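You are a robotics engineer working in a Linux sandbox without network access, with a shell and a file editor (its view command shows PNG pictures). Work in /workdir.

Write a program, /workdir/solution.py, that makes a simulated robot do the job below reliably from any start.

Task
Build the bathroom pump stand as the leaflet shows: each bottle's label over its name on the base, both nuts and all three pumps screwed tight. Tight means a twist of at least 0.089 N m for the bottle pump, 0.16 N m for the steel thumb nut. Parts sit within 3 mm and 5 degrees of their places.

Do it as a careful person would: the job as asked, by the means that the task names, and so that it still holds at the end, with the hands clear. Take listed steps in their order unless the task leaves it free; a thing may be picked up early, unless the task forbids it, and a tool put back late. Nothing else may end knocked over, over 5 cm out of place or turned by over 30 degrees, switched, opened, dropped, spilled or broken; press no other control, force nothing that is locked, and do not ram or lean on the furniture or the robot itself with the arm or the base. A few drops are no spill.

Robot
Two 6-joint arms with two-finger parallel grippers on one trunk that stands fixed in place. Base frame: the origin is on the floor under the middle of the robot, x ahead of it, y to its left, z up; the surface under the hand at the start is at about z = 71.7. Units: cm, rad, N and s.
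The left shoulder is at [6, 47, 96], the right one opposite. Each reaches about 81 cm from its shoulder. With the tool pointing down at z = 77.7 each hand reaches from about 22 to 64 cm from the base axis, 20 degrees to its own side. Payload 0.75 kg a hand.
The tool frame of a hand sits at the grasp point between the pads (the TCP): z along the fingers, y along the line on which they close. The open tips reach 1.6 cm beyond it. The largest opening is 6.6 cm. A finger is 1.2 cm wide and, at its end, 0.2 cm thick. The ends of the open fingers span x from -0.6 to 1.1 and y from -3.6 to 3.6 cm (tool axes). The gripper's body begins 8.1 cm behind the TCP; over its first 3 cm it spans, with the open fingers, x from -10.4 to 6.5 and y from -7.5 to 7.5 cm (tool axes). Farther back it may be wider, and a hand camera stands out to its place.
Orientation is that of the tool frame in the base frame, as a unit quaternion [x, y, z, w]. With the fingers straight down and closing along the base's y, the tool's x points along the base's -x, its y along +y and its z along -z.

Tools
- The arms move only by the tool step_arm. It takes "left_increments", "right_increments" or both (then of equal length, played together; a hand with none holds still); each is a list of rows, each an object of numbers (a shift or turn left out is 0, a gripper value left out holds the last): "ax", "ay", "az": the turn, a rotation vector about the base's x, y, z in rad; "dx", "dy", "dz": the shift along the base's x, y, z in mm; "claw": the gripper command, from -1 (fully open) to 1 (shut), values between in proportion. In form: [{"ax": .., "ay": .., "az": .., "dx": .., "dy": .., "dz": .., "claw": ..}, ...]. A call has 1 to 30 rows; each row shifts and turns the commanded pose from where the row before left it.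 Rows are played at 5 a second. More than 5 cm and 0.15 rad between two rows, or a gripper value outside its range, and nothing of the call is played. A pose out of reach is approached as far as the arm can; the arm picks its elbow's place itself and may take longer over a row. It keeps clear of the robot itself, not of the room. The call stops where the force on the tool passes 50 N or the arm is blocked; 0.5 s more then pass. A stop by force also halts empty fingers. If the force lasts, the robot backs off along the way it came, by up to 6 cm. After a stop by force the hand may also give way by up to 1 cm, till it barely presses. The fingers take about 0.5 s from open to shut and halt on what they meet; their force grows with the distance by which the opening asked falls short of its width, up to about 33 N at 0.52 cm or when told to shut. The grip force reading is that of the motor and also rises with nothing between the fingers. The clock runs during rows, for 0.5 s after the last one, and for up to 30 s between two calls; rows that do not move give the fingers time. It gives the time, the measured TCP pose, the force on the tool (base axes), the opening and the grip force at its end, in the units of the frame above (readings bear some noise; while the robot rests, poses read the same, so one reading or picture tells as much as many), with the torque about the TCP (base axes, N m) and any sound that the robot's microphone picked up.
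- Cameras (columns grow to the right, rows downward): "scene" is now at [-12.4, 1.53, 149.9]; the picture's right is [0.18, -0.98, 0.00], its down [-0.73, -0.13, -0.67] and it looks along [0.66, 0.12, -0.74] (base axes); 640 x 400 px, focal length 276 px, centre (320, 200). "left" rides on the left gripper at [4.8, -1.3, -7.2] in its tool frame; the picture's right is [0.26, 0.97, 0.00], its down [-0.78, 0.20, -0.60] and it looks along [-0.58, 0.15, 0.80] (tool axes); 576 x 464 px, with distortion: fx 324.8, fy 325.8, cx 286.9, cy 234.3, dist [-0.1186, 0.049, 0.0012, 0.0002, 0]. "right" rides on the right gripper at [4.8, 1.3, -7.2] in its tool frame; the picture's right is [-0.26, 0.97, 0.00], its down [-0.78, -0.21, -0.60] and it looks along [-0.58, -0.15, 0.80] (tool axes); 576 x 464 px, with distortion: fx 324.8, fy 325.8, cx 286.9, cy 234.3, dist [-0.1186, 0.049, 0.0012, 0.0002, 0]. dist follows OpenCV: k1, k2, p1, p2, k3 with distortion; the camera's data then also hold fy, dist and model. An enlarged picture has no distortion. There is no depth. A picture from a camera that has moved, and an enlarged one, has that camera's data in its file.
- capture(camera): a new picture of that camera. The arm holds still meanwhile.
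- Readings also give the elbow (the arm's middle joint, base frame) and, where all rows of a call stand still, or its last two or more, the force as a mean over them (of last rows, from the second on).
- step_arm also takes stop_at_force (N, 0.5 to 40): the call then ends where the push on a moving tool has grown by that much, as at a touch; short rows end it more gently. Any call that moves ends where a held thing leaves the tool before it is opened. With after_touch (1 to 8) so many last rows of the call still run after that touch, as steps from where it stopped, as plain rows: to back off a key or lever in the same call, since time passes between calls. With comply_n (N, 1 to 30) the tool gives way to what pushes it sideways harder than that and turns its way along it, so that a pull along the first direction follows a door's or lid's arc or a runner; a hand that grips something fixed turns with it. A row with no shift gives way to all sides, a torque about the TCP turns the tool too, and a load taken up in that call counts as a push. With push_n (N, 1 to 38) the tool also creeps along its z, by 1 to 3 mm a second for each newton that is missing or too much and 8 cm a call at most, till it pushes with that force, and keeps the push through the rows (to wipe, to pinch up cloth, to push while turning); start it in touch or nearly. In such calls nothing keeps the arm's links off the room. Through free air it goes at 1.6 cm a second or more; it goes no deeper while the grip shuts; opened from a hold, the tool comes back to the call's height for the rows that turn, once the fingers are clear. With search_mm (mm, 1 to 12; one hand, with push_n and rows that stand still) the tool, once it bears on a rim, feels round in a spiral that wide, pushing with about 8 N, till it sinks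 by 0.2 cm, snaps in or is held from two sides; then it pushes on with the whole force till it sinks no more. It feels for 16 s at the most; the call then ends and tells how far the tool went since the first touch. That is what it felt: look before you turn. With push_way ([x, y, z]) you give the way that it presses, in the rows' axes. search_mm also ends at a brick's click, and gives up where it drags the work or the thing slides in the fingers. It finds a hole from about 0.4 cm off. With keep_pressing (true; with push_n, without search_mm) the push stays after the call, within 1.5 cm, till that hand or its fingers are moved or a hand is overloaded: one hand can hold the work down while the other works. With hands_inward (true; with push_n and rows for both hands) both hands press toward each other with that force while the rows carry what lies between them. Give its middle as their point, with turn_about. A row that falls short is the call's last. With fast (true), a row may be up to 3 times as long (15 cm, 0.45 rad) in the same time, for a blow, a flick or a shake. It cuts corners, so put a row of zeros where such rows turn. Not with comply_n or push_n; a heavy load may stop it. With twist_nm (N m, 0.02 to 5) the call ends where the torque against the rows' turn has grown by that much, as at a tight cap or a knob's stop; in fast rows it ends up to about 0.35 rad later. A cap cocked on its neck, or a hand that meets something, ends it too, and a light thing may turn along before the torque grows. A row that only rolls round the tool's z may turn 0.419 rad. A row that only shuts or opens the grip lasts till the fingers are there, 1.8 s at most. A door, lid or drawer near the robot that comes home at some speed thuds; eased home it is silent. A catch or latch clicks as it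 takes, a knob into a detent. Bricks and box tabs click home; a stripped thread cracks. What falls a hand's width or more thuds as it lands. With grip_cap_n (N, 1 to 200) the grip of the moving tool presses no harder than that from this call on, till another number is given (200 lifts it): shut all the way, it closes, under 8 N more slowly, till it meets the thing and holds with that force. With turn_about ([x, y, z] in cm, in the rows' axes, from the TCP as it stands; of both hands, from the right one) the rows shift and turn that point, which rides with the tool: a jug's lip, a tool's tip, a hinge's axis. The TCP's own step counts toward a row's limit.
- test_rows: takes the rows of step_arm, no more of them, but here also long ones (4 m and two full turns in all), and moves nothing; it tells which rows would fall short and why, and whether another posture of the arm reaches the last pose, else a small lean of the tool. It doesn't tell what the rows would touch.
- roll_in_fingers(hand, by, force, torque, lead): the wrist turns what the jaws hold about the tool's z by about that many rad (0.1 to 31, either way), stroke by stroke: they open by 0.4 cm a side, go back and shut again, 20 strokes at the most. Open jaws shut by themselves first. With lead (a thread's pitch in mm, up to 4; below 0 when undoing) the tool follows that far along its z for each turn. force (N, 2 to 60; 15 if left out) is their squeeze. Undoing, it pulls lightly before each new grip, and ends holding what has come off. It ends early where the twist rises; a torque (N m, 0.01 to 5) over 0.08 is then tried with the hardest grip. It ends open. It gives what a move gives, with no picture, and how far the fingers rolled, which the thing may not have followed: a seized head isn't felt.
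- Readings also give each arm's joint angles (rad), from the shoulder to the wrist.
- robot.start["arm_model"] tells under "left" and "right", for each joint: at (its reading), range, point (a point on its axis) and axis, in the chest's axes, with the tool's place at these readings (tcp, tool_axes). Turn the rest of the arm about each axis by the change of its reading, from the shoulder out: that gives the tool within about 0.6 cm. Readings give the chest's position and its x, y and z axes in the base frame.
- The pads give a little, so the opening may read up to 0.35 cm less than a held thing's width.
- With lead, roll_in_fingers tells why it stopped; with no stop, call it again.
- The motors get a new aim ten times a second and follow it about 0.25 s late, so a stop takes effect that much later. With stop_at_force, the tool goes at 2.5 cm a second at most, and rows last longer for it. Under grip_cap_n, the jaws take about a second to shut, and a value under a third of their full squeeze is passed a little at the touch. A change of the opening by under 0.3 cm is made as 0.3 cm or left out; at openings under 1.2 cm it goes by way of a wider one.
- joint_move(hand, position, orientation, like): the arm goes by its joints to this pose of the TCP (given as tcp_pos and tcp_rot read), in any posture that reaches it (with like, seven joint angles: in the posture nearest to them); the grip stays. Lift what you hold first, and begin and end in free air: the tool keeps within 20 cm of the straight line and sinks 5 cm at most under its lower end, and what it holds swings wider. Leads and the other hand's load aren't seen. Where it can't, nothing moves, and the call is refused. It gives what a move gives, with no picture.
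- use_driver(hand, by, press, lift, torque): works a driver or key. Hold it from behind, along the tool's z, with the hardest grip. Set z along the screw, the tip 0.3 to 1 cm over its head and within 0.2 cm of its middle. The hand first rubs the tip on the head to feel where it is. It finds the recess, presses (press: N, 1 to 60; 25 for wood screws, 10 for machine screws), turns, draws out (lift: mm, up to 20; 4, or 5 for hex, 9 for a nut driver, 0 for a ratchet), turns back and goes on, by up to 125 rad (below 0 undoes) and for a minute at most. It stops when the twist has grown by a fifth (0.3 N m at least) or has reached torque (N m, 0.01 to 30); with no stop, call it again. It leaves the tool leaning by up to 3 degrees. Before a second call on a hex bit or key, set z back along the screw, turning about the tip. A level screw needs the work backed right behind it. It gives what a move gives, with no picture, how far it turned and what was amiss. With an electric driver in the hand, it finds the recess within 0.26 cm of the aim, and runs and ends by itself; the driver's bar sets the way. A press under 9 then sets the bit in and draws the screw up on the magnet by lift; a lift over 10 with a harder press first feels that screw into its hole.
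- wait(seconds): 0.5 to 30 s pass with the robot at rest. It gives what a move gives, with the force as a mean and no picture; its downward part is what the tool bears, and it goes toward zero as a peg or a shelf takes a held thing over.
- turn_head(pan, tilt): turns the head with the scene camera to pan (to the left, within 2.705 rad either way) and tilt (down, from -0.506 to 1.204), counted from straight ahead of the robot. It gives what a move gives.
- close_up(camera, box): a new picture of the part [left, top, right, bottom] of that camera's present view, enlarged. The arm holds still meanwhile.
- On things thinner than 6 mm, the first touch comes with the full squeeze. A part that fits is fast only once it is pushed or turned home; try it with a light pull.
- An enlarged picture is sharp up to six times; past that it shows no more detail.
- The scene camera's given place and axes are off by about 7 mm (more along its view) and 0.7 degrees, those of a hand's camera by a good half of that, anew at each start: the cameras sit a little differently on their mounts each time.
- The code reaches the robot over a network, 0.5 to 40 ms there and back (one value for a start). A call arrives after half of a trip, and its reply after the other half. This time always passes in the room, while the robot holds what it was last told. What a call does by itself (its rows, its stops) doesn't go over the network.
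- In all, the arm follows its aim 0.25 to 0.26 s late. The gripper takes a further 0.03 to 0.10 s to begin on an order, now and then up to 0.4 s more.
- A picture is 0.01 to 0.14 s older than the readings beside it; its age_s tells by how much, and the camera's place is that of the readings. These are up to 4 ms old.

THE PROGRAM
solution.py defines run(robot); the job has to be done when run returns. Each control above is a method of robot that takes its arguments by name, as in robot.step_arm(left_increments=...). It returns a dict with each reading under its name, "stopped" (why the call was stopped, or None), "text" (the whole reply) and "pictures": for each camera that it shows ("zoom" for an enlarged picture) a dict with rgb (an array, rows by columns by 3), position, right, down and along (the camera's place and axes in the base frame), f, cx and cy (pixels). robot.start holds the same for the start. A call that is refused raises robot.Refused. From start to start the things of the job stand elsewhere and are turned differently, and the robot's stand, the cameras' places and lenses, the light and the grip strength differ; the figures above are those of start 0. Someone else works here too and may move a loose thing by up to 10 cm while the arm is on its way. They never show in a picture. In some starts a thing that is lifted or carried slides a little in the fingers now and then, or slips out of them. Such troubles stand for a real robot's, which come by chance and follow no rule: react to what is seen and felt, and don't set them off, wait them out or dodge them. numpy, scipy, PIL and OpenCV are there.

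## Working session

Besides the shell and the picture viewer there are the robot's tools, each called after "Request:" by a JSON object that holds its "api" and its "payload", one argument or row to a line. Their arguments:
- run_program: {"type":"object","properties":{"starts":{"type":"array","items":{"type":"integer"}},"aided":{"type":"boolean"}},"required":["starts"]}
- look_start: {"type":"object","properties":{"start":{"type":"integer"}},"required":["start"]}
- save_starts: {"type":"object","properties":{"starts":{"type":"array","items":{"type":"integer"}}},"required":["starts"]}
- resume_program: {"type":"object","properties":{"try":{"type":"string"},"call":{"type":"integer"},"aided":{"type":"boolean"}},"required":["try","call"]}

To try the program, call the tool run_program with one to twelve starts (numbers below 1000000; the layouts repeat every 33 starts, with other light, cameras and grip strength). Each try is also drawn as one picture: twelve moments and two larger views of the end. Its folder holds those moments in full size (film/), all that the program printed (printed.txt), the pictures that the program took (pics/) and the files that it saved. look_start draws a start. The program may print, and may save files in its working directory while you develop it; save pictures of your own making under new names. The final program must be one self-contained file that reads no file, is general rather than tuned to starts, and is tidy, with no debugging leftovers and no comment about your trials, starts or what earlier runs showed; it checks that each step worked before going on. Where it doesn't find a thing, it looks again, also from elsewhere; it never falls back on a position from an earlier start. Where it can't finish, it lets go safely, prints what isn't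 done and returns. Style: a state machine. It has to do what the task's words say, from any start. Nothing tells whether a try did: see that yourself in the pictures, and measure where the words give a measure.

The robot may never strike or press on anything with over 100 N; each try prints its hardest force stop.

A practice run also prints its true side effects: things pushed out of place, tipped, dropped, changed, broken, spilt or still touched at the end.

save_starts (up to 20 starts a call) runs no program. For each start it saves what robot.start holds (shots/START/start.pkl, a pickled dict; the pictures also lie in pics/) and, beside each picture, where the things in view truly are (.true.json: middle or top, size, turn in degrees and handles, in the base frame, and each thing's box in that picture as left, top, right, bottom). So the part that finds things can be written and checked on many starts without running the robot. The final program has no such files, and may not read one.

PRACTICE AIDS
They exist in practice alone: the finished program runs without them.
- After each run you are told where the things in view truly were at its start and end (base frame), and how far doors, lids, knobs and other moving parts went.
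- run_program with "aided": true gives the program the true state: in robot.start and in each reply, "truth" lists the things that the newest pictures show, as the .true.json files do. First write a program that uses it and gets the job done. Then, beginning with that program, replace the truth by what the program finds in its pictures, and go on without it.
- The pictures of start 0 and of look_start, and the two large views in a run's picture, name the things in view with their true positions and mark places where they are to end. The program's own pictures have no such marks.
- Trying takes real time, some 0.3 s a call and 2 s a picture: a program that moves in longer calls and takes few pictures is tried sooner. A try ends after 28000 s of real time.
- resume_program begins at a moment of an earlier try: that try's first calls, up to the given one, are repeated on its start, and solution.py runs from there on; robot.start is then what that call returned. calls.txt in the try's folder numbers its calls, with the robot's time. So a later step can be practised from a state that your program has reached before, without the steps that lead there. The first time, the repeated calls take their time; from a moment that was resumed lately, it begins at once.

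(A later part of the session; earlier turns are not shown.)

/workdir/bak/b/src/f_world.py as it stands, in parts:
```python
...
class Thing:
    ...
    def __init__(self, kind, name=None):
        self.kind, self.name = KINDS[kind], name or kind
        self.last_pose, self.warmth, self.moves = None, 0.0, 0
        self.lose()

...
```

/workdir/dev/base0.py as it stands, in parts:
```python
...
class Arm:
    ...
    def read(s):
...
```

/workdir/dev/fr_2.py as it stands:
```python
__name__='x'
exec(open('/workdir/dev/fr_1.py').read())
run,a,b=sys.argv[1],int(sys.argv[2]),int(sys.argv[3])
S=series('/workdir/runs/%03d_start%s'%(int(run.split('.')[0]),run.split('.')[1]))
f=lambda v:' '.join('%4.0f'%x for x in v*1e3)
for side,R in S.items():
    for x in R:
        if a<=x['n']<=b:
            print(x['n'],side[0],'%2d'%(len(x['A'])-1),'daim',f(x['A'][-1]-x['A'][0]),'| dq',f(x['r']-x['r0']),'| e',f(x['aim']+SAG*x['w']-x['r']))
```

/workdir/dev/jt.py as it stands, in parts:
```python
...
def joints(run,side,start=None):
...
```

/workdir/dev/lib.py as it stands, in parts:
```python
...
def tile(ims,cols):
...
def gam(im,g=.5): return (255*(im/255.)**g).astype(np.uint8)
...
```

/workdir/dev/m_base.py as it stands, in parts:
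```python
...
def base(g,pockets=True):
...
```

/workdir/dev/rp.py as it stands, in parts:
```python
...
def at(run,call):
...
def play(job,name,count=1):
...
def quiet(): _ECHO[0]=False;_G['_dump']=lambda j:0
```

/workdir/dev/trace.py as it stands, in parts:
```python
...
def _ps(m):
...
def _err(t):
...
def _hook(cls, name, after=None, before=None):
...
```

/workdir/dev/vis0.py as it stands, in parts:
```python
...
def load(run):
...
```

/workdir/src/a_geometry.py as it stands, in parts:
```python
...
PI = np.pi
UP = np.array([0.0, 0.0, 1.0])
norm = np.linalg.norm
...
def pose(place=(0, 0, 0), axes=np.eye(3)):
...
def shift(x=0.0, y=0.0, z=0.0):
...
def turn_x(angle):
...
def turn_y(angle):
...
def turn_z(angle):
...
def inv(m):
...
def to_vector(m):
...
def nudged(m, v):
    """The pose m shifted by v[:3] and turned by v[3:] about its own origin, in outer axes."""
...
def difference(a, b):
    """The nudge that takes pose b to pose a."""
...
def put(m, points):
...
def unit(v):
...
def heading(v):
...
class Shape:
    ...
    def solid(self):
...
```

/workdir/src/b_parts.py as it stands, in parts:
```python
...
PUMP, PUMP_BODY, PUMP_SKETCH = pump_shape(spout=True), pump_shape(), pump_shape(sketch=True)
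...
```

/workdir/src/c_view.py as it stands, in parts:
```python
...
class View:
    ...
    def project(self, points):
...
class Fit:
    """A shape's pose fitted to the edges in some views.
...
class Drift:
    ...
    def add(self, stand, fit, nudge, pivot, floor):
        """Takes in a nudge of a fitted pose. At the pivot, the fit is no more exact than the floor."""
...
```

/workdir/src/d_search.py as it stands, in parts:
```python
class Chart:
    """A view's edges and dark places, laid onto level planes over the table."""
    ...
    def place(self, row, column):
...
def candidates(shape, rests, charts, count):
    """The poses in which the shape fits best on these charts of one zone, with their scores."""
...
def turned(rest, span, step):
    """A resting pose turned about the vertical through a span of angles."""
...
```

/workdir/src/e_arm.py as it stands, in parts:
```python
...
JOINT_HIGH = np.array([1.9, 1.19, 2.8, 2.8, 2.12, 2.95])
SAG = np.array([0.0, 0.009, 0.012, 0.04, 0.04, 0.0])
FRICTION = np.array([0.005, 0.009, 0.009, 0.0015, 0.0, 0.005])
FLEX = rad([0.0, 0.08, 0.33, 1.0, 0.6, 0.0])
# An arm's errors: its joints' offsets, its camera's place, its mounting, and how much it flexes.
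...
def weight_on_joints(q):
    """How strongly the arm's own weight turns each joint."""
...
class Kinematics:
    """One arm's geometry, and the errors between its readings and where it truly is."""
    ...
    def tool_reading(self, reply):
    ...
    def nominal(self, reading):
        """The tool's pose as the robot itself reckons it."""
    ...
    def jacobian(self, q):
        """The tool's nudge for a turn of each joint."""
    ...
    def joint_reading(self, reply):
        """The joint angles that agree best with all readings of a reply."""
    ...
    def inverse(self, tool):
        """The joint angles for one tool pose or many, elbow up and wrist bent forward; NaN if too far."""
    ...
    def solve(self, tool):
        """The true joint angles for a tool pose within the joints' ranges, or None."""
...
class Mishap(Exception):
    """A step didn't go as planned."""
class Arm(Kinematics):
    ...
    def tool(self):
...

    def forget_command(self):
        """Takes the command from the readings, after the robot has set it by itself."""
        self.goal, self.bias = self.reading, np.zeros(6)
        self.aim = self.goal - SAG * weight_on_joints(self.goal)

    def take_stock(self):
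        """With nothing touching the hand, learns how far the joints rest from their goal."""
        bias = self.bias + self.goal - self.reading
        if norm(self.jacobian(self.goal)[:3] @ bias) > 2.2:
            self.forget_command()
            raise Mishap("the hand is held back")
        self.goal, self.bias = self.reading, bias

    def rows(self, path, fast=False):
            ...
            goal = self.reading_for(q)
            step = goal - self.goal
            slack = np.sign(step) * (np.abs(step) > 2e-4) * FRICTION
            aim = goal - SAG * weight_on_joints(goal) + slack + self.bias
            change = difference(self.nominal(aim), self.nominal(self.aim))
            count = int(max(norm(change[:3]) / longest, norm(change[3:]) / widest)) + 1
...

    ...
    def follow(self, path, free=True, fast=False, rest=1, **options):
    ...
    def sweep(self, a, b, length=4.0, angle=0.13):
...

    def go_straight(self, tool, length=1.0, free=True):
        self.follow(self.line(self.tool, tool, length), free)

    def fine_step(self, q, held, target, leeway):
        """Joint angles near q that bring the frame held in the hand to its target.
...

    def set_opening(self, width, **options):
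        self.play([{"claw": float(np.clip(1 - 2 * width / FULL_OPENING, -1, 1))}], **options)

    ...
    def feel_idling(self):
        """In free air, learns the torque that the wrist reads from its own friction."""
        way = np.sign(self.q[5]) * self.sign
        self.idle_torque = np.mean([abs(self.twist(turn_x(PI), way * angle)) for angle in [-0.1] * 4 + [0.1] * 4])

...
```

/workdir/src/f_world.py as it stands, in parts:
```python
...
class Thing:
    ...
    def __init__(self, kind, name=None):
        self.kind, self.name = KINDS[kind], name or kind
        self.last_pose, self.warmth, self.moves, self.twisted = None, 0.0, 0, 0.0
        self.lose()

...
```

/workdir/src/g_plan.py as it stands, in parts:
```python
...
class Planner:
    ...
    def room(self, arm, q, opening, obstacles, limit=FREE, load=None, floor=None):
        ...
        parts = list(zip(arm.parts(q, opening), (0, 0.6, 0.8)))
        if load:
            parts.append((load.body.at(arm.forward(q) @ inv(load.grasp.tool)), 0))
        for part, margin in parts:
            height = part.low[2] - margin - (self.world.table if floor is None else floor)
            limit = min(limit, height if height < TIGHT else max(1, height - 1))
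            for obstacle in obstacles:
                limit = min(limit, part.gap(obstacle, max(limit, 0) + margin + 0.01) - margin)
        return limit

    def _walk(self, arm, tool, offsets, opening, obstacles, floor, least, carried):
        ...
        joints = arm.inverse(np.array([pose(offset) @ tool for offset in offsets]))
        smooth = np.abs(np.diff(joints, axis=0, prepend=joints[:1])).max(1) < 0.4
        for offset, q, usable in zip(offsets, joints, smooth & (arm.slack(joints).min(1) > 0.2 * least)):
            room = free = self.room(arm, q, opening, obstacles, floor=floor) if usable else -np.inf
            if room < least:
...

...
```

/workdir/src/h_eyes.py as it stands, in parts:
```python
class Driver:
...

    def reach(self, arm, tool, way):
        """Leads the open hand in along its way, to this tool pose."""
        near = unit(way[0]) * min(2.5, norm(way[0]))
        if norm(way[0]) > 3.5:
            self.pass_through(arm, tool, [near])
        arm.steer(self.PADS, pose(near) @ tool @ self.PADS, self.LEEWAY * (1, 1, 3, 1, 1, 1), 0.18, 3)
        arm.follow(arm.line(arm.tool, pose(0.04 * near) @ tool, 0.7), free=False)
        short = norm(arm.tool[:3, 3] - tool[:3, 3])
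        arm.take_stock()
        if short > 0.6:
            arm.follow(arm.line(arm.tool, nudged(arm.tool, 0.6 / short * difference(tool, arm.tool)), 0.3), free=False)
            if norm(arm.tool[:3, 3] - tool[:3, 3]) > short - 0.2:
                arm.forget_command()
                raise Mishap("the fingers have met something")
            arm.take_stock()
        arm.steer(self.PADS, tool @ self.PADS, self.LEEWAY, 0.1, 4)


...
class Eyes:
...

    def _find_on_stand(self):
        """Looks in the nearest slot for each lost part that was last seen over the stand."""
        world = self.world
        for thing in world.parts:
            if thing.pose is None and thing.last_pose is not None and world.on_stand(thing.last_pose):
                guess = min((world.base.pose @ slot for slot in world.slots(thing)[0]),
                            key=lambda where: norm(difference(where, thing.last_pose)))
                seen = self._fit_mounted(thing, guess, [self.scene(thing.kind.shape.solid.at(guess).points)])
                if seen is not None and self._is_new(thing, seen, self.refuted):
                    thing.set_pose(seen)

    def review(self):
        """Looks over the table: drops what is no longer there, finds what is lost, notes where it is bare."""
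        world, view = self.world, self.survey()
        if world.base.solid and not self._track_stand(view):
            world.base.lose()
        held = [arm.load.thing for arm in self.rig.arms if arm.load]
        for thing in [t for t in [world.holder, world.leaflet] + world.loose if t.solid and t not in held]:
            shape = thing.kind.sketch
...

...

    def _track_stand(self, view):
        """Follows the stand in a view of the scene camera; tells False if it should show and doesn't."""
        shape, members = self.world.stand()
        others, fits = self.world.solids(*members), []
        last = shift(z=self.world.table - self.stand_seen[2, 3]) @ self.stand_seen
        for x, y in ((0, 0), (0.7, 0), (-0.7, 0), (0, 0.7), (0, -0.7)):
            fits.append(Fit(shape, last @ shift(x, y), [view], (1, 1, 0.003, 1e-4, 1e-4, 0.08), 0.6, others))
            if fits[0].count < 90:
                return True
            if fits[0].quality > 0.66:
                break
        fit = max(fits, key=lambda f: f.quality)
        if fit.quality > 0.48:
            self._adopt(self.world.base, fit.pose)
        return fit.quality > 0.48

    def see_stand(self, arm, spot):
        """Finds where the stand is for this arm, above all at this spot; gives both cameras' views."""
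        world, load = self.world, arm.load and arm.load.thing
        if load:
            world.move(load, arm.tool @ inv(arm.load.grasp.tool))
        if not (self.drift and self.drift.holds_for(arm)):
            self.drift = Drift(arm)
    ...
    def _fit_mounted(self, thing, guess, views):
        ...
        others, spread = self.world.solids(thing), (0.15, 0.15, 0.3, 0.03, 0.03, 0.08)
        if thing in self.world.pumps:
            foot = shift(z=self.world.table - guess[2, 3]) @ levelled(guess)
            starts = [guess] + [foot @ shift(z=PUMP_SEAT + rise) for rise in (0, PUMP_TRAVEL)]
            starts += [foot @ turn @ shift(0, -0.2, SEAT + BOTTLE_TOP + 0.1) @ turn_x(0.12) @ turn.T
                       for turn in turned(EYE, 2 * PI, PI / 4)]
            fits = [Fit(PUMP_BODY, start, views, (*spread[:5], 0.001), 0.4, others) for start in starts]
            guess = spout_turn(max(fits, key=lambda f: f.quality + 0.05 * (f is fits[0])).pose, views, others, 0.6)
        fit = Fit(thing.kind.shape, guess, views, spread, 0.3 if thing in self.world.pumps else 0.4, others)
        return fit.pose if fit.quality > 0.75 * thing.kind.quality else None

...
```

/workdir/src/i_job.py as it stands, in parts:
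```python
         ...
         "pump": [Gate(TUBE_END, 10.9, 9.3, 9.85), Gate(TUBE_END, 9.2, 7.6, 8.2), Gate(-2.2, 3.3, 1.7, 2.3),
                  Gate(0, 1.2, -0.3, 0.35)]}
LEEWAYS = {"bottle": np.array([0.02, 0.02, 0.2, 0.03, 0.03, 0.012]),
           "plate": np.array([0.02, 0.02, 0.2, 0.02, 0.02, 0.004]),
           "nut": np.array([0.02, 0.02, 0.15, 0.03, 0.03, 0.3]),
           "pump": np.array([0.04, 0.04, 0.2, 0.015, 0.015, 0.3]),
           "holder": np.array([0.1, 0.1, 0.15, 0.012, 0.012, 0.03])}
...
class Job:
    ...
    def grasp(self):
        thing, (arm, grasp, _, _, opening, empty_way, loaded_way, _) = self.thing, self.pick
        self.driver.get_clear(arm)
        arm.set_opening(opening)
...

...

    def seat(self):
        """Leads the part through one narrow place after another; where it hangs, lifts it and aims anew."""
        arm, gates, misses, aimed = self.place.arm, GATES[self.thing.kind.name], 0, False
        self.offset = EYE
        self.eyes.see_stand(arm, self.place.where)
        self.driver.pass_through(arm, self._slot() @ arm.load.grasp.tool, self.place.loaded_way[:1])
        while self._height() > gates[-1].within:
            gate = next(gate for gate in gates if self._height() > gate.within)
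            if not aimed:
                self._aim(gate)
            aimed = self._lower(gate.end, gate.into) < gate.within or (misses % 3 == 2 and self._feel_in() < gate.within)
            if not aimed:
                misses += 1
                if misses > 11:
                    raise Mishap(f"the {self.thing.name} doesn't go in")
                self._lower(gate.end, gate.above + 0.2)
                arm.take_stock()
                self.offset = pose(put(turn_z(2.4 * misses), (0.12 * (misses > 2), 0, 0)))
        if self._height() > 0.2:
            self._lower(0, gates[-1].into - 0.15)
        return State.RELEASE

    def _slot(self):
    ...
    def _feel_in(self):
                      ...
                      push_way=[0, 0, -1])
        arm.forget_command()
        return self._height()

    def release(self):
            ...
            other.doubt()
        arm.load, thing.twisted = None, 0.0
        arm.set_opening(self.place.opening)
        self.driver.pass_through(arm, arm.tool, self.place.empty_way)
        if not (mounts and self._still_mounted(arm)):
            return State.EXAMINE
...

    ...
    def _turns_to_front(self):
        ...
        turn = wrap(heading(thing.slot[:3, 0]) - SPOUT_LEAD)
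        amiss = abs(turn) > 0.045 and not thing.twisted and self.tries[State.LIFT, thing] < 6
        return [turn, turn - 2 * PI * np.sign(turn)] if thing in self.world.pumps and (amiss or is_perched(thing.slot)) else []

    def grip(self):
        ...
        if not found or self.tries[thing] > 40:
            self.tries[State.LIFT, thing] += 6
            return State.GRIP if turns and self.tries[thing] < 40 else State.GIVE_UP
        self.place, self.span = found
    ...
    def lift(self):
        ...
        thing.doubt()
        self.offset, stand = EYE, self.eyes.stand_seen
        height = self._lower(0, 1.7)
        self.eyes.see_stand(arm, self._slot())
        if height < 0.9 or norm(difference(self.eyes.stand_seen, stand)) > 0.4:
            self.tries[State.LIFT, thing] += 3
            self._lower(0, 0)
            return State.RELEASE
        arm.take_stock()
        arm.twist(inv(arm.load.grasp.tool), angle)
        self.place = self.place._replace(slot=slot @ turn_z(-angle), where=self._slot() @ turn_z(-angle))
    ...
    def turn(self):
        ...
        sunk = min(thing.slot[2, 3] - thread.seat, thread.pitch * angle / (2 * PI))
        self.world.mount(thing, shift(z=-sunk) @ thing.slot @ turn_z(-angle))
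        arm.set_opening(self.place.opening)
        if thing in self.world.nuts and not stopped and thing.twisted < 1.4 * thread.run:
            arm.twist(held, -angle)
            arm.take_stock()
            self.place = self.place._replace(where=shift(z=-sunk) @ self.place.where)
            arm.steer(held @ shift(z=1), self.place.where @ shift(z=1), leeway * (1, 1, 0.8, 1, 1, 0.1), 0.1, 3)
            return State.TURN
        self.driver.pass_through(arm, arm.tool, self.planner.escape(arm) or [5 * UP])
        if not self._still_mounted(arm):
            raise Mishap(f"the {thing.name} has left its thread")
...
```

```bash
cd /workdir && python3 dev/fr_2.py 33.6 627 638; python3 - <<'EOF'
import pickle
s,L=pickle.load(open('/workdir/runs/033_start6/log.pkl','rb'))
for x in L:
    if 627<=x[0]<=638: r=x[3];print(x[0],r['left_tcp_pos'],r['left_wrist_force'],r['left_wrist_torque'],r['left_gripper_width'],[l for l in r['text'].split('\n') if 'sound' in l or 'heard' in l],[(t['centre']) for t in r.get('truth',[]) if t['name'].startswith('steel')][:1])
EOF
```

```text
627 l  2 daim   -1    0   -1    3   -6   40 | dq   -1    1   -1    0   -5   44 | e   21   24 -106  -15  119   45
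628 l  1 daim    0    0    0    0    0    0 | dq   -1    0   -0   -0   -0    9 | e   21   24 -106  -15  120   36
629 l  2 daim    0   11    4   -5   -4   -6 | dq   -0    3   -5   -0    6    0 | e   22   32  -97  -19  110   30
630 l  3 daim   20  -47   69  -66  -95 -1174 | dq   10   -7   15  -40  -33 -1175 | e   31   -7  -42  -45   48   31
631 l  3 daim  -10  -48   89   41 -122 -1210 | dq   -2  -19   38   14  -63 -1199 | e   23  -36    9  -18  -10   20
632 l  3 daim  -28    2   -2  100    8 -1262 | dq  -12   -8   17   54  -18 -1232 | e    7  -26   -9   27   15  -10
633 l  3 daim   -9   50  -91   21  128 -1209 | dq   -6   15  -26   19   53 -1212 | e    4    9  -75   29   89   -7
634 l  2 daim   12   30  -57  -43   71 -782 | dq    1   14  -24  -15   37 -792 | e   15   26 -107    1  123    3
635 l  1 daim    0    0    0    0    0    0 | dq   -0    2   -1   -1    1  -17 | e   15   24 -106    2  122   20
636 l 14 daim   16    5  -11  -50   11 5630 | dq   11    5  -10  -35   12 5607 | e   19   25 -107  -13  121   43
637 l  2 daim    0  -11   -3    2    2   -4 | dq   -1    2   -7    4   11    6 | e   20   12 -103  -15  112   33
638 l  1 daim    0    0    0    0    0    0 | dq   -0   -0   -0    2  -13   -0 | e   20   12 -103  -17  125   33
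627 [40.32, 7.06, 87.65] [-7.0, 7.9, -0.1] [0.13, -0.01, -0.14] 3.84 [] [[40.8, 7.0, 86.1]]
628 [40.35, 7.08, 87.65] [-8.9, 9.4, -0.6] [-0.06, -0.08, -0.17] 2.36 [] [[40.8, 7.0, 86.1]]
629 [40.37, 7.07, 87.64] [-11.2, 11.3, 6.2] [-0.15, -0.09, 0.14] 2.36 [] [[40.8, 7.0, 86.1]]
630 [40.72, 6.98, 87.62] [4.8, -6.4, 8.4] [0.39, 0.52, 0.13] 2.36 [] [[40.8, 6.9, 86.1]]
631 [40.81, 6.63, 87.59] [2.7, -4.5, 8.1] [0.2, 0.29, 0.13] 2.35 [] [[40.8, 6.9, 86.1]]
632 [40.54, 6.45, 87.57] [3.0, -4.0, 6.6] [0.23, 0.25, 0.1] 2.36 [] [[40.8, 6.9, 86.1]]
633 [40.2, 6.71, 87.51] [-8.7, 10.0, 0.6] [-0.11, -0.11, 0.13] 2.35 [] [[40.8, 6.9, 86.0]]
634 [40.25, 6.97, 87.45] [-9.8, 10.4, 0.0] [-0.31, 0.06, 0.16] 2.34 [] [[40.8, 6.9, 86.0]]
635 [40.25, 6.99, 87.41] [-10.1, 10.0, 0.5] [0.02, -0.02, 0.15] 3.84 [] [[40.8, 6.9, 86.0]]
636 [40.31, 7.05, 87.42] [-9.6, 10.1, -0.4] [-0.02, -0.12, -0.09] 3.84 [] [[43.3, 4.2, 86.0]]
637 [40.26, 7.05, 87.52] [-6.2, 7.3, -2.3] [-0.01, -0.15, -0.08] 3.84 [] [[43.3, 4.2, 86.0]]
638 [40.42, 6.83, 87.55] [6.0, -6.5, 0.1] [0.1, 0.03, -0.08] 0.0 [] [[43.3, 4.2, 86.0]]
```

```bash
cd /workdir && cat > dev/fr_4.py <<'EOF'
# true command after re-anchoring events: mean offset per segment under several hypotheses
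exec(open('/workdir/dev/lib.py').read())
SAG=np.array([0,.0093,.014,.04,.03,0]);F0=np.array([4.5,2.5,2,1,.5,5])*1e-3;FW=np.array([0,5.7,6,14,5,0])*1e-3
f=lambda v:'['+' '.join('%.1f'%x for x in v[:3])+'|'+' '.join('%.0f'%(x*1e3) for x in v[3:])+']'
for s in (6,2,8,14,11):
    start,L=pickle.load(open(f'/workdir/runs/033_start{s}/log.pkl','rb'))
    for side in('left','right'):
        K=Kinematics(side,start);R=K.tool_reading(start);r=K.joint_reading(start)
        H={'kept':pose(R[:3,3])@turn_y(PI),'read':R};E={k:[] for k in H};why='start'
        def flush():
            if len(E['read'])>3: print(s,side[0],why,len(E['read']),*[k+f(np.median(v,0)) for k,v in E.items()],'sd',f(np.std(E['read'],0)))
        for n,name,kw,rep in L:
            if name!='step_arm' or isinstance(rep,str) or side+'_increments' not in kw: continue
            for row in kw[side+'_increments']:
                H={k:nudged(T,np.array([row.get(k,0) for k in('dx','dy','dz','ax','ay','az')])/(10,10,10,1,1,1)) for k,T in H.items()}
            r0=r;r=K.joint_reading(rep);R=K.tool_reading(rep)
            if rep['stopped'] or 'push_n' in kw or 'out of reach' in rep['text']:
                flush();why=f"{n}{'push' if 'push_n' in kw else 'stop'}";H={'kept':pose(R[:3,3],H['kept'][:3,:3]),'read':R};E={k:[] for k in H}
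                if rep['stopped']: H['kept']=R
            elif 'fast' in kw and rep[side+'_grip_force']<5 and abs(r-r0)[:3].max()>.05:
                w=weight_on_joints(r);A=K.nominal(r-SAG*w+np.sign(r-r0)*(F0+FW*abs(w)))
                for k,T in H.items(): E[k].append(np.r_[A[:3,3]-T[:3,3],to_vector(inv(T)@A)[3:]])
        flush()
EOF
python3 dev/fr_4.py
```

```text
6 l start 21 kept[0.1 -0.2 0.9|1 2 6] read[0.1 -0.2 0.9|19 -16 -0] sd [0.1 0.2 0.2|6 5 3]
6 l 240push 38 kept[1.0 0.5 -0.1|1 -8 14] read[1.0 0.5 -0.1|-18 2 14] sd [0.1 0.1 0.1|2 4 5]
6 r start 26 kept[0.1 0.1 0.8|-4 0 -4] read[0.1 0.1 0.8|-16 -18 -2] sd [0.2 0.2 0.3|7 6 5]
6 r 297push 64 kept[0.5 0.3 1.3|18 -24 -8] read[0.5 0.3 1.3|18 -24 -8] sd [0.1 0.2 0.2|3 5 4]
2 l start 17 kept[0.1 -0.1 1.4|2 -2 6] read[0.1 -0.1 1.4|22 -16 -0] sd [0.1 0.1 0.2|2 5 5]
2 l 132push 22 kept[0.9 0.5 0.3|-0 -7 7] read[0.9 0.5 0.3|-7 -4 -13] sd [0.2 0.1 0.2|3 5 3]
2 r start 30 kept[0.1 0.1 0.8|-3 2 -7] read[0.1 0.1 0.8|-15 -16 -1] sd [0.2 0.2 0.3|4 9 5]
2 r 636push 40 kept[-0.2 -0.1 -0.0|-7 0 -7] read[-0.2 -0.1 -0.0|-6 -5 5] sd [0.1 0.1 0.2|3 5 4]
2 r 850stop 12 kept[0.3 0.3 0.8|-18 -16 7] read[0.3 0.3 0.8|-18 -16 7] sd [0.1 0.1 0.2|2 4 4]
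8 l start 15 kept[0.1 -0.1 0.8|-0 -2 3] read[0.1 -0.1 0.8|18 -16 1] sd [0.1 0.2 0.4|7 4 5]
8 l 134push 9 kept[0.4 -0.1 1.5|-28 -12 0] read[0.4 -0.1 1.5|-28 -12 0] sd [0.1 0.2 0.3|6 9 3]
8 l 780push 13 kept[0.3 -0.2 1.1|9 -24 -1] read[0.3 -0.2 1.1|9 -24 -1] sd [0.1 0.1 0.3|5 7 3]
8 r start 27 kept[0.0 0.1 1.0|1 1 -7] read[0.0 0.1 1.0|-19 -13 -1] sd [0.2 0.1 0.3|5 5 4]
8 r 238stop 4 kept[0.5 0.4 1.3|20 -17 -15] read[0.5 0.4 1.3|20 -17 -15] sd [0.1 0.1 0.1|3 2 1]
8 r 400push 11 kept[0.5 0.5 2.4|12 -43 -15] read[0.5 0.5 2.4|12 -43 -15] sd [0.2 0.4 0.2|4 6 4]
14 l start 78 kept[0.5 0.1 0.5|-1 1 18] read[0.5 0.1 0.5|7 -17 18] sd [0.2 0.2 0.3|3 4 13]
14 r start 49 kept[0.1 0.1 1.3|-1 -1 -11] read[0.1 0.1 1.3|-21 -15 -1] sd [0.2 0.2 0.5|6 9 5]
14 r 706push 4 kept[0.1 0.4 1.5|22 14 19] read[0.1 0.4 1.5|22 14 19] sd [0.0 0.1 0.2|1 4 1]
14 r 969stop 25 kept[0.2 0.4 1.5|-8 -36 -2] read[0.2 0.4 1.5|-8 -36 -2] sd [0.2 0.1 0.2|3 5 4]
11 l start 17 kept[0.1 -0.1 0.9|1 -0 5] read[0.1 -0.1 0.9|19 -14 1] sd [0.1 0.1 0.1|2 3 3]
11 l 183push 14 kept[0.2 0.5 0.2|5 -44 6] read[0.2 0.5 0.2|-3 3 -1] sd [0.2 0.1 0.3|5 7 6]
11 r start 24 kept[0.1 0.1 0.8|-1 3 -4] read[0.1 0.1 0.8|-17 -11 -0] sd [0.1 0.2 0.1|5 4 3]
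11 r 352push 104 kept[0.1 -0.0 1.1|4 -28 2] read[0.1 -0.0 1.1|4 -28 2] sd [0.2 0.2 0.2|3 5 5]
```

```bash
cd /workdir && cat tools/ed.py && cat > /tmp/e.py <<'EOF'
exec(open('/workdir/tools/ed.py').read())
sub('e','''SAG = np.array([0.0, 0.009, 0.012, 0.04, 0.04, 0.0])
FRICTION = np.array([0.005, 0.009, 0.009, 0.0015, 0.0, 0.005])
''','''# How far each joint gives way to the weight on it, and how far friction keeps it behind its command.
SAG = np.array([0.0, 0.0093, 0.014, 0.04, 0.03, 0.0])
FRICTION = np.array([0.0045, 0.0025, 0.002, 0.001, 0.0, 0.005])
FRICTION_BY_WEIGHT = np.array([0.0, 0.0057, 0.006, 0.012, 0.0, 0.0])
''')
setdef('e','forget_command','''    def forget_command(self):
        """Takes the command from the readings, after the robot has set it by itself."""
        self.goal = self.reading
        self.aim = self.goal - SAG * weight_on_joints(self.goal)
''')
setdef('e','take_stock','''    def take_stock(self):
        """With nothing touching the hand, learns from where the joints rest where the command stands."""
        lag, self.goal = self.goal - self.reading, self.reading
        distance = norm(self.jacobian(self.goal)[:3] @ lag)
        self.aim = self.aim - lag / max(1.0, distance / 1.6)
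        if distance > 2.4:
            raise Mishap("the hand is held back")
''')
sub('e','''            step = goal - self.goal
            slack = np.sign(step) * (np.abs(step) > 2e-4) * FRICTION
            aim = goal - SAG * weight_on_joints(goal) + slack + self.bias
''','''            step, weight = goal - self.goal, weight_on_joints(goal)
            lead = np.sign(step) * (np.abs(step) > 2e-4) * (FRICTION + FRICTION_BY_WEIGHT * np.abs(weight))
            aim = goal - SAG * weight + lead
''')
setdef('e','line','''    def passable(self, path):
        """Tells for each posture of a path whether it follows smoothly, and strains no joint's range anew."""
        smooth = np.abs(np.diff(path, axis=0, prepend=path[:1])).max(1) < 0.5
        return smooth & (self.slack(path) > np.minimum(self.slack(path[0]), 0) - 0.025).all(1)

    def line(self, a, b, length=1.0):
        """Joint angles that take the tool straight from pose a (left out) to b."""
        change = difference(b, a)
        count = int(max(norm(change[:3]) / length, norm(change[3:]) / 0.1)) + 1
        path = self.inverse(np.array([nudged(a, change * k / count) for k in range(count + 1)]))
        if not self.passable(path).all():
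            raise Mishap("the arm has no straight way to its aim")
        return list(path[1:])
''')
sub('e','''    def go_straight(self, tool, length=1.0, free=True):
        self.follow(self.line(self.tool, tool, length), free)

''','')
setdef('e','steer','''    def steer(self, held, target, leeway, tolerance, tries):
        """In free air, corrects the arm till the held frame is sideways within the tolerance; gives its miss."""
        miss, stalled = difference(target, self.tool @ held), 0.0
        for _ in range(tries):
            if norm(miss[:2]) < tolerance and (np.abs(miss[2:]) < leeway[2:]).all():
                break
            step = self.fine_step(self.q, held, target, leeway) - self.q
            step[4] *= 0.5 if abs(step[4]) < 0.006 else 1
            self.follow(self.sweep(self.q, self.q + step, 1.2))
            miss = difference(target, self.tool @ held)
            stalled += miss[:3]
            if norm(stalled) > 2.4:
                raise Mishap("the hand is held back")
        return miss
''')
sub('e','''        way = np.sign(self.q[5]) * self.sign
        self.idle_torque = np.mean([abs(self.twist(turn_x(PI), way * angle)) for angle in [-0.1] * 4 + [0.1] * 4])''',
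'''        way = max((1, -1), key=lambda w: self.slack(self.q + (0, 0, 0, 0, 0, 0.4 * w * self.sign))[5:].min())
        self.idle_torque = np.mean([abs(self.twist(turn_x(PI), way * angle)) for angle in [0.1] * 4 + [-0.1] * 4])''')
sub('g','''        smooth = np.abs(np.diff(joints, axis=0, prepend=joints[:1])).max(1) < 0.4
        for offset, q, usable in zip(offsets, joints, smooth & (arm.slack(joints).min(1) > 0.2 * least)):
''','''        for offset, q, usable in zip(offsets, joints, arm.passable(joints) & (arm.slack(joints).min(1) > least - 0.12)):
''')
setdef('h','get_clear','''    def withdraw(self, arm):
        """Draws the hand out to free air; where it has no straight way, the shoulder lifts it."""
        way = self.planner.escape(arm)
        if way:
            self.pass_through(arm, arm.tool, way)
        else:
            slope = arm.jacobian(arm.q) * np.c_[[1, 1, 1, 15, 15, 15]]
            stiffness = np.diag(np.where(arm.slack(arm.q)[:6] < 0.1, 1e4, 10))
            arm.follow(arm.sweep(arm.q, arm.q + 4 * np.linalg.solve(slope.T @ slope + stiffness, slope[2]), 1.0))

    def get_clear(self, arm):
        obstacles = self.planner.world.solids(arm.load and arm.load.thing)
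        if self.planner.room(arm, arm.q, arm.opening, obstacles, load=arm.load) < 0.6 * FREE:
            self.withdraw(arm)
''')
sub('h','''"""Draws the hand out to free air; where it has no straight way, the shoulder lifts it."""''','''"""Draws the hand out to free air; where no way is known, lifts it with the joints that have play."""''')
setdef('h','reach','''    def reach(self, arm, tool, way):
        """Leads the open hand in along its way, to this tool pose."""
        near = unit(way[0]) * min(2.5, norm(way[0]))
        if norm(way[0]) > 3.5:
            self.pass_through(arm, tool, [near])
        arm.steer(self.PADS, pose(near) @ tool @ self.PADS, self.LEEWAY * (1, 1, 3, 1, 1, 1), 0.18, 3)
        arm.follow(arm.line(arm.tool, pose(0.04 * near) @ tool, 0.7), free=False)
        short = norm(arm.tool[:3, 3] - tool[:3, 3])
        arm.take_stock()
        if short > 0.6:
            arm.follow(arm.line(arm.tool, nudged(arm.tool, 0.6 / short * difference(tool, arm.tool)), 0.3), free=False)
            if norm(arm.tool[:3, 3] - tool[:3, 3]) > short - 0.2:
                raise Mishap("the fingers have met something")
        misses = (arm.steer(self.PADS, tool @ self.PADS, k * self.LEEWAY, k * 0.1, 4) for k in (1, 1.6))
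        if all(norm(miss[:3]) > 0.27 for miss in misses):
            raise Mishap("the fingers don't get to their place")
''')
sub('i','''        self.driver.pass_through(arm, arm.tool, self.planner.escape(arm) or [5 * UP])
''','''        self.driver.withdraw(arm)
''')
EOF
python3 /tmp/e.py; grep -n "bias\|go_straight" src/*.py
```

```text
import re
def sub(f,old,new,count=1):
    import glob
    p=glob.glob(f'/workdir/src/{f}_*.py')[0] if len(f)==1 else '/workdir/'+f;s=open(p).read()
    assert s.count(old)>=1,('missing',f,old[:80]); assert count==0 or s.count(old)==count,('ambiguous',f,old[:80],s.count(old))
    open(p,'w').write(s.replace(old,new))
def setdef(f,name,new):
    """replaces def/class `name` (any indentation) up to the next thing of the same or lower indentation"""
    import glob
    p=glob.glob(f'/workdir/src/{f}_*.py')[0];L=open(p).read().split('\n')
    hits=[i for i,l in enumerate(L) if re.match(r'\s*(def|class) '+name+r'\b',l)];assert len(hits)==1,(name,hits);i=hits[0];ind=len(L[i])-len(L[i].lstrip())
    j=i+1
    while j<len(L) and (not L[j].strip() or len(L[j])-len(L[j].lstrip())>ind): j+=1
    while not L[j-1].strip(): j-=1
    new=new.strip('\n').split('\n') if new.strip() else []
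    if not new: j+=1+(ind==0)
    open(p,'w').write('\n'.join(L[:i]+new+L[j:]))
```

```bash
cd /workdir && cat > /tmp/e.py <<'EOF'
exec(open('/workdir/tools/ed.py').read())
setdef('h','_track_stand','''    def _track_stand(self, view):
        """Follows the stand in a view of the scene camera; tells False if it should show and doesn't."""
        shape, members = self.world.stand()
        others, last = self.world.solids(*members), shift(z=self.world.table - self.stand_seen[2, 3]) @ self.stand_seen

        def fitted(guess):
            return Fit(shape, guess, [view], (1, 1, 0.003, 1e-4, 1e-4, 0.08), 0.6, others)

        fit = fitted(last)
        if fit.count < 90:
            return True
        if fit.quality < 0.66:
            guesses = [last @ shift(x, y) for x, y in ((0.7, 0), (-0.7, 0), (0, 0.7), (0, -0.7))]
            if fit.quality < 0.5:
                chart = Chart(view, (last[:2, 3] - 7, last[:2, 3] + 7), self.world.table)
                rests = turned(pose(axes=last[:3, :3]) @ turn_z(-0.42), 0.87, 0.03)
                guesses += [where for _, where in candidates(shape, rests, [chart], 4)]
            fit = max([fit] + [fitted(guess) for guess in guesses], key=lambda f: f.quality + 0.03 * (f is fit))
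        if fit.quality > 0.38:
            self._adopt(self.world.base, fit.pose)
        return fit.quality > 0.38
''')
sub('h','''        if load:
            guess = seen @ inv(nudged(seen, self.drift.nudge)) @ load.pose
            pivot = pose((guess @ arm.load.grasp.tool @ Driver.PADS)[:3, 3])
            fit = Fit(load.kind.shape, guess, [far], (0.2, 0.2, 0.03, 0.008, 0.008, 0.01), 0.45, world.solids(load), pivot)
            if fit.count > 15 and fit.quality > 0.6:
                self.drift.add(seen, fit, difference(load.pose, fit.pose), spot, (0.05, 0.05, 0.08, 0.03, 0.03, 0.004))
''','''        if load:
            fit = self._fit_swing(arm, far, seen @ inv(nudged(seen, self.drift.nudge)), (0.2, 0.2, 0.04))
            if fit:
                self.drift.add(seen, fit, difference(load.pose, fit.pose), spot, (0.05, 0.05, 0.08, 0.03, 0.03, 0.004))
''')
sub('h','''        if thing in self.world.pumps:
            fit = Fit(PUMP, best.pose, [self.scene(thing.solid.points)], (0.4, 0.4, 0.4, 0.015, 0.08, 0.015), 0.8,
                      others, pads)
            if fit.quality > 0.5 and fit.count > 35:
                best.pose = nudged(pads, difference(fit.pose, best.pose) * (0, 0, 0, 1, 1, 1)) @ inv(pads) @ best.pose
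        self.world.move(thing, best.pose)
        arm.load = arm.load._replace(grasp=grasp._replace(tool=inv(thing.pose) @ tool))
''','''        self._set_load(arm, best.pose)
        if thing in self.world.pumps:
            self._fit_swing(arm, self.scene(thing.solid.points), EYE, (0.4, 0.4, 0.3))

    def _set_load(self, arm, where):
        self.world.move(arm.load.thing, where)
        arm.load = arm.load._replace(grasp=arm.load.grasp._replace(tool=inv(where) @ arm.tool))

    def _fit_swing(self, arm, view, error, spread):
        """Fits the load in a view with this error, and notes how a long one has swung in the fingers; or None."""
        thing, pads = arm.load.thing, error @ arm.tool @ Driver.PADS
        long = thing in self.world.bottles + self.world.pumps
        pivot = pose(pads[:3, 3]) @ turn_z(heading(pads[:3, 1]))
        spread += (0.05, 0.012, 0.012) if long else (0.008, 0.008, 0.01)
        fits = [Fit(thing.kind.shape, pivot @ turn_x(swing) @ inv(pivot) @ error @ thing.pose, [view], spread, 0.5,
                    self.world.solids(thing), pivot) for swing in ((0, -0.05, 0.05) if long else (0,))]
        fit = max(fits, key=lambda f: f.quality + 0.04 * (f is fits[0]))
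        if fit.count < (35 if long else 15) or fit.quality < 0.56:
            return None
        if long:
            swing, pads = difference(fit.pose, error @ thing.pose) * (0, 0, 0, 1, 1, 0), arm.tool @ Driver.PADS
            self._set_load(arm, nudged(pads, swing) @ inv(pads) @ thing.pose)
        return fit
''')
setdef('h','_find_on_stand','''    def _find_on_stand(self):
        """Looks in the free slots for each lost part that has been handled."""
        world = self.world
        lost = [t for t in world.parts if t.pose is None and t.moves]
        views = lost and [self.scene(FINISHED_STAND.at(world.base.pose).points, 1.5)]
        for thing in lost:
            for slot in {round(slot[0, 3]): slot for slot in world.slots(thing)[0][::-1]}.values():
                seen = self._fit_mounted(thing, world.base.pose @ slot, views)
                if seen is not None and self._is_new(thing, seen, self.refuted):
                    thing.set_pose(seen)
                    break
''')
sub('h','''            world.base.lose()
        held = [arm.load''','''            world.base.lose()
        self.find(view, [world.base])
        held = [arm.load''')
EOF
python3 /tmp/e.py; cat > dev/q_1.py <<'EOF'
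exec(open('/workdir/dev/rp.py').read());quiet()
_hook(Eyes,'_fit_swing',lambda r,m,s,arm,*a:f'{_ps(arm.load.thing.pose)} {_err(arm.load.thing)} q{r and r.quality}')
for r,c in (('33.6',(171,'SEAT')),('33.6',(214,'SEAT')),('33.11',(159,'SEAT')),('33.9',(599,'SEAT')),('33.2',(641,'RELEASE')),('33.4',(555,'TURN')),('33.11',(1154,'GRIP'))):
    job,name=at(r,c);_ECHO[0]=True;print(r,c);t=time.time();play(job,name);print(time.time()-t)
EOF
OMP_NUM_THREADS=1 python3 dev/q_1.py 2>&1 | grep -Ev 'fit<|steer|press|lower|twist|feel|SEAT ' | sed 's/  */ /g' | cut -c1-118 | head -90
```

```text
33.6 (171, 'SEAT')
 173 0 fit_swing (41.62,-11.77,87.14 y-86.5 t5.8) ERR[ 0.1 0.19 -0.2 ] y-87 t6 q0.9042553191489362 
 173 0 see_stand (41.20,-4.20,72.42 y-86.5 t0.0) ERR[-0.1 0.3 -0.08] y-87 t0 drift[-0.11 0.07 -0. ] -0.07 
 175 201 see_load (41.79,-10.53,76.16 y-86.1 t0.5) ERR[-0. 0.43 -0.24] y-87 t3 open2.15 
 177 201 fit_swing (41.86,-10.95,76.17 y-86.1 t2.4) ERR[ 0.03 0.23 -0.24] y-87 t3 q0.8620689655172413 
 177 201 see_stand (41.20,-4.23,72.42 y-86.4 t0.0) ERR[-0.1 0.27 -0.08] y-87 t0 drift[-0.12 0.04 -0. ] -0.06 
0.31824159622192383
33.6 (214, 'SEAT')
 216 0 fit_swing (41.74,-11.12,87.02 y-86.6 t2.9) ERR[ 0.16 0.22 -0.19] y-87 t3 q0.8901098901098901 
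 216 0 see_stand (41.24,-4.12,72.40 y-86.5 t0.0) ERR[-0.06 0.38 -0.1 ] y-87 t0 drift[-0.08 0.15 -0.03] -0.06 
 218 246 see_load (41.37,-10.04,76.00 y-86.0 t0.4) ERR[-0.05 0.4 -0.2 ] y-86 t2 open2.15 
 220 246 fit_swing (41.47,-10.45,76.00 y-86.0 t2.2) ERR[ 0.1 0.2 -0.2] y-86 t2 q0.8735632183908046 
 220 246 see_stand (41.25,-4.18,72.38 y-86.4 t0.0) ERR[-0.05 0.32 -0.12] y-87 t0 drift[-0.07 0.09 -0.05] -0.06 
diverged step_arm
0.3089916706085205
33.11 (159, 'SEAT')
 161 0 fit_swing (28.62,1.57,77.65 y128.6 t0.6) ERR[-0.24 0.11 0.05] y129 t1 q1.0 
 161 0 see_stand (32.63,-3.05,73.00 y129.0 t0.0) ERR[-0.27 0.15 0. ] y129 t0 drift[-0.07 0.04 0. ] 0.10 
 163 191 see_load (28.47,2.11,76.70 y128.9 t1.5) ERR[-0.38 0.13 0. ] y129 t1 open4.48 
 165 191 fit_swing (28.59,2.04,76.70 y128.9 t0.7) ERR[-0.34 0.11 -0. ] y129 t1 q1.0 
 165 191 see_stand (32.66,-3.08,72.99 y129.0 t0.0) ERR[-0.23 0.12 -0.01] y129 t0 drift[-0.03 0. -0.01] 0.10 
 169 196 see_load (28.85,1.75,75.89 y128.9 t0.5) ERR[-0.21 0.11 -0.01] y129 t0 open4.48 
 171 196 fit_swing (28.86,1.75,75.89 y128.9 t0.4) ERR[-0.21 0.11 -0.01] y129 t0 q0.9714285714285714 
 171 196 see_stand (32.68,-3.10,73.00 y129.0 t0.0) ERR[-0.22 0.1 -0. ] y129 t0 drift[-0.02 -0.01 -0. ] 0.11 
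 178 204 see_load (28.41,1.97,76.19 y128.6 t2.3) ERR[-0.34 0.17 -0.02] y129 t1 open4.48 
 180 204 fit_swing (28.41,1.97,76.19 y128.6 t2.3) ERR[-0.34 0.17 -0.02] y129 t1 qNone 
 180 204 see_stand (32.68,-3.10,73.00 y128.9 t0.0) ERR[-0.21 0.1 -0. ] y129 t0 drift[-0.02 -0.01 -0. ] 0.10 
 185 224 see_load (28.55,2.07,75.74 y129.4 t0.1) ERR[-0.36 0.17 0.04] y130 t1 open4.48 
 187 224 fit_swing (28.55,2.07,75.74 y129.4 t0.1) ERR[-0.36 0.17 0.04] y130 t1 qNone 
 187 224 see_stand (32.69,-3.11,73.00 y128.9 t0.0) ERR[-0.21 0.09 0. ] y129 t0 drift[-0.01 -0.01 0. ] 0.09 
0.7677624225616455
33.9 (599, 'SEAT')
 601 0 fit_swing (37.56,6.73,98.82 y175.3 t1.8) ERR[-1.15 0.5 -0.16] y174 t1 qNone 
 601 0 see_stand (37.53,6.96,71.29 y-79.3 t0.0) ERR[-0.87 0.26 -0.01] y-79 t0 drift[0. 0. 0.] 0.00 
 604 662 fit_swing (37.47,7.12,96.03 y175.8 t0.2) ERR[-1.18 0.43 -0.17] y174 t0 qNone 
 604 662 see_load (37.47,7.12,96.03 y175.8 t0.2) ERR[-1.18 0.43 -0.17] y174 t0 open2.91 
 606 662 fit_swing (37.47,7.12,96.03 y175.8 t0.2) ERR[-1.18 0.43 -0.17] y174 t0 qNone 
 606 662 see_stand (37.38,6.94,71.29 y-79.3 t0.0) ERR[-1.02 0.24 -0.01] y-79 t0 drift[0. 0. 0.] 0.00 
 614 670 fit_swing (37.37,6.97,95.99 y175.4 t0.7) ERR[-1.2 0.48 -0.21] y176 t0 qNone 
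 614 670 see_load (37.37,6.97,95.99 y175.4 t0.7) ERR[-1.2 0.48 -0.21] y176 t0 open2.91 
 616 670 fit_swing (37.37,6.97,95.99 y175.4 t0.7) ERR[-1.2 0.48 -0.21] y176 t0 qNone 
 616 670 see_stand (37.55,6.98,71.29 y-79.2 t0.0) ERR[-0.85 0.28 -0.01] y-79 t0 drift[0. 0. 0.] 0.00 
 626 683 fit_swing (37.37,6.98,85.54 y171.8 t1.4) ERR[-1.19 0.45 -0.17] y172 t1 qNone 
 626 683 see_load (37.37,6.98,85.54 y171.8 t1.4) ERR[-1.19 0.45 -0.17] y172 t1 open2.91 
 628 683 fit_swing (37.37,6.98,85.54 y171.8 t1.4) ERR[-1.19 0.45 -0.17] y172 t1 qNone 
 628 683 see_stand (37.45,6.99,71.28 y-78.0 t0.0) ERR[-0.95 0.29 -0.02] y-79 t0 drift[ 0.07 0.08 -0.01] -0.10 
1.3766810894012451
33.2 (641, 'RELEASE')
 637 0 RELEASE pump2
 641 710 see_stand (34.08,-0.41,71.63 y-71.5 t0.0) ERR[ 0.08 -0.21 -0.07] y-72 t0 drift[ 0.02 -0.06 -0.06] 0.29 
 641 710 fit_mounted pump2 (0.23,-0.32,14.09 y-59.6 t4.7) TRUE z14.2 y-62 t7 
1.1797583103179932
33.4 (555, 'TURN')
 526 0 TURN nut1
 527 599 set_opening left 0.0 -> 2.33 grip32.9 
 551 618 screw 4.28 True total 37.9 tight True idle 0.109 
 555 620 see_stand (32.28,8.33,71.57 y62.6 t0.0) ERR[-0.02 -0.07 -0.03] y63 t0 drift[ 0.02 -0. 0.01] -0.07 
 555 620 fit_mounted nut1 (11.56,-0.01,12.54 y-25.4 t0.5) TRUE z12.6 y115 t0 
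1.040562391281128
33.11 (1154, 'GRIP')
1151 0 GRIP pump2
1151 0 stroke pump2 r w3.0 t0 o1.4 c0.0 slot-6 [-2.6 3.2] for [6.28] 
1154 1165 see_stand (32.57,-3.24,73.00 y129.1 t0.0) ERR[-0.23 0.16 -0. ] y129 t0 drift[0. 0. 0.] 0.00 
1154 1165 fit_mounted pump2 (-6.26,0.15,13.50 y26.7 t1.1) TRUE z13.3 y27 t0 
1155 1169 !! GRIP pump2 Mishap('the hand is held back') @ take_stock<follow<pass_through<reach<grip
1.330174207687378
```

```bash
cd /workdir && cat > /tmp/e.py <<'EOF'
exec(open('/workdir/tools/ed.py').read())
sub('i','Gate(0, 1.2, -0.3, 0.35)]}','Gate(0, 1.2, -0.3, 0.45)]}')
sub('i','''np.array([0.02, 0.02, 0.15, 0.03, 0.03, 0.3])''','''np.array([0.02, 0.02, 0.15, 0.03, 0.03, 0.04])''')
sub('i','''np.array([0.04, 0.04, 0.2, 0.015, 0.015, 0.3])''','''np.array([0.03, 0.03, 0.2, 0.015, 0.015, 0.02])''')
sub('i','leeway * (1, 1, 0.8, 1, 1, 0.1), 0.1, 3)','leeway, 0.1, 3)')
setdef('i','seat','''    def seat(self):
        """Leads the part through one narrow place after another; where it hangs, lifts it and aims anew."""
        arm, gates, misses, aimed = self.place.arm, GATES[self.thing.kind.name], 0, False
        self.offset = EYE
        self.eyes.see_stand(arm, self.place.where)
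        self.driver.pass_through(arm, self._slot() @ arm.load.grasp.tool, self.place.loaded_way[:1])
        while self._height() > gates[-1].within:
            gate = next(gate for gate in gates if self._height() > gate.within)
            if not aimed:
                self._aim(gate)
            aimed = self._lower(gate.end, gate.into) < gate.within or (misses % 3 == 2 and self._feel_in() < gate.within)
            if not aimed:
                misses += 1
                self._lower(gate.end, gate.above + 0.6)
                arm.take_stock()
                if misses > 11:
                    raise Mishap(f"the {self.thing.name} doesn't go in")
                self.offset = pose(put(turn_z(2.4 * misses), (0.12 * (misses > 2), 0, 0)))
        if self._height() > 0.2 and self.thing not in self.world.pumps:
            self._lower(0, gates[-1].into)
        return State.RELEASE
''')
sub('e','''    def set_opening(self, width, **options):''','''    def relax(self):
        """Stops pressing, so that the hand won't jump when it lets go."""
        self.goal = self.reading
        self.follow([self.q], free=False, rest=0)

    def set_opening(self, width, **options):''')
sub('i','''        arm.load, thing.twisted = None, 0.0
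        arm.set_opening(self.place.opening)
''','''        arm.load, thing.twisted = None, 0.0
        arm.relax()
        arm.set_opening(self.place.opening)
''')
sub('i','''@ thing.slot @ turn_z(-angle))
        arm.set_opening(self.place.opening)
''','''@ thing.slot @ turn_z(-angle))
        arm.relax()
        arm.set_opening(self.place.opening)
''')
sub('i','''        amiss = abs(turn) > 0.045 and not thing.twisted and self.tries[State.LIFT, thing] < 6
''','''        lifts = self.tries[State.LIFT, thing]
        amiss = abs(turn) > (0.05 if lifts < 3 else 0.09) and lifts < 5 and not (thing.twisted or thing.caught)
''')
sub('i','''            self.tries[State.LIFT, thing] += 6
            return''','''            thing.caught = True
            return''')
sub('i','''        self.offset, stand = EYE, self.eyes.stand_seen
        height = self._lower(0, 1.7)
        self.eyes.see_stand(arm, self._slot())
        if height < 0.9 or norm(difference(self.eyes.stand_seen, stand)) > 0.4:
            self.tries[State.LIFT, thing] += 3
            self._lower(0, 0)
            return State.RELEASE
        arm.take_stock()
''','''        self.offset, stand, thing.caught = EYE, self.eyes.stand_seen, True
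        height = self._lower(0, 1.7)
        self.eyes.see_stand(arm, self._slot())
        if height < 0.9 or norm(difference(self.eyes.stand_seen, stand)) > 0.4:
            self._lower(0, 0)
            return State.RELEASE
        thing.caught = False
        arm.take_stock()
''')
sub('f','''self.last_pose, self.warmth, self.moves, self.twisted = None, 0.0, 0, 0.0''','''self.last_pose, self.warmth, self.moves = None, 0.0, 0
        self.twisted, self.caught = 0.0, False''')
EOF
python3 /tmp/e.py; cat > dev/q_1.py <<'EOF'
exec(open('/workdir/dev/rp.py').read());quiet()
ims=[]
for r,c,P in (('33.7',(60,'REVIEW'),(62,-22,74)),('33.13',(60,'REVIEW'),(28,1,74)),('33.14',(60,'REVIEW'),(42,-20,74)),('33.15',(60,'REVIEW'),(48,0,74)),('33.16',(60,'REVIEW'),(56,-22,74))):
    job,name=at(r,c);play(job,name);v=job.eyes.overview;u=v.project(np.array(P,float)).astype(int)
    im=np.pad(np.clip(v.rgb[...,::-1],0,255).astype(np.uint8),((300,300),(300,300),(0,0)))[u[1]+300-170:u[1]+300+170,u[0]+300-210:u[0]+300+210]
    ims.append(cv2.resize(gam(im,.7),None,fx=1.4,fy=1.4,interpolation=cv2.INTER_CUBIC))
cv2.imwrite('/workdir/v/a.png',tile(ims,3))
EOF
OMP_NUM_THREADS=1 python3 dev/q_1.py 2>&1 | tail -3
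```

```text
(no output)
```

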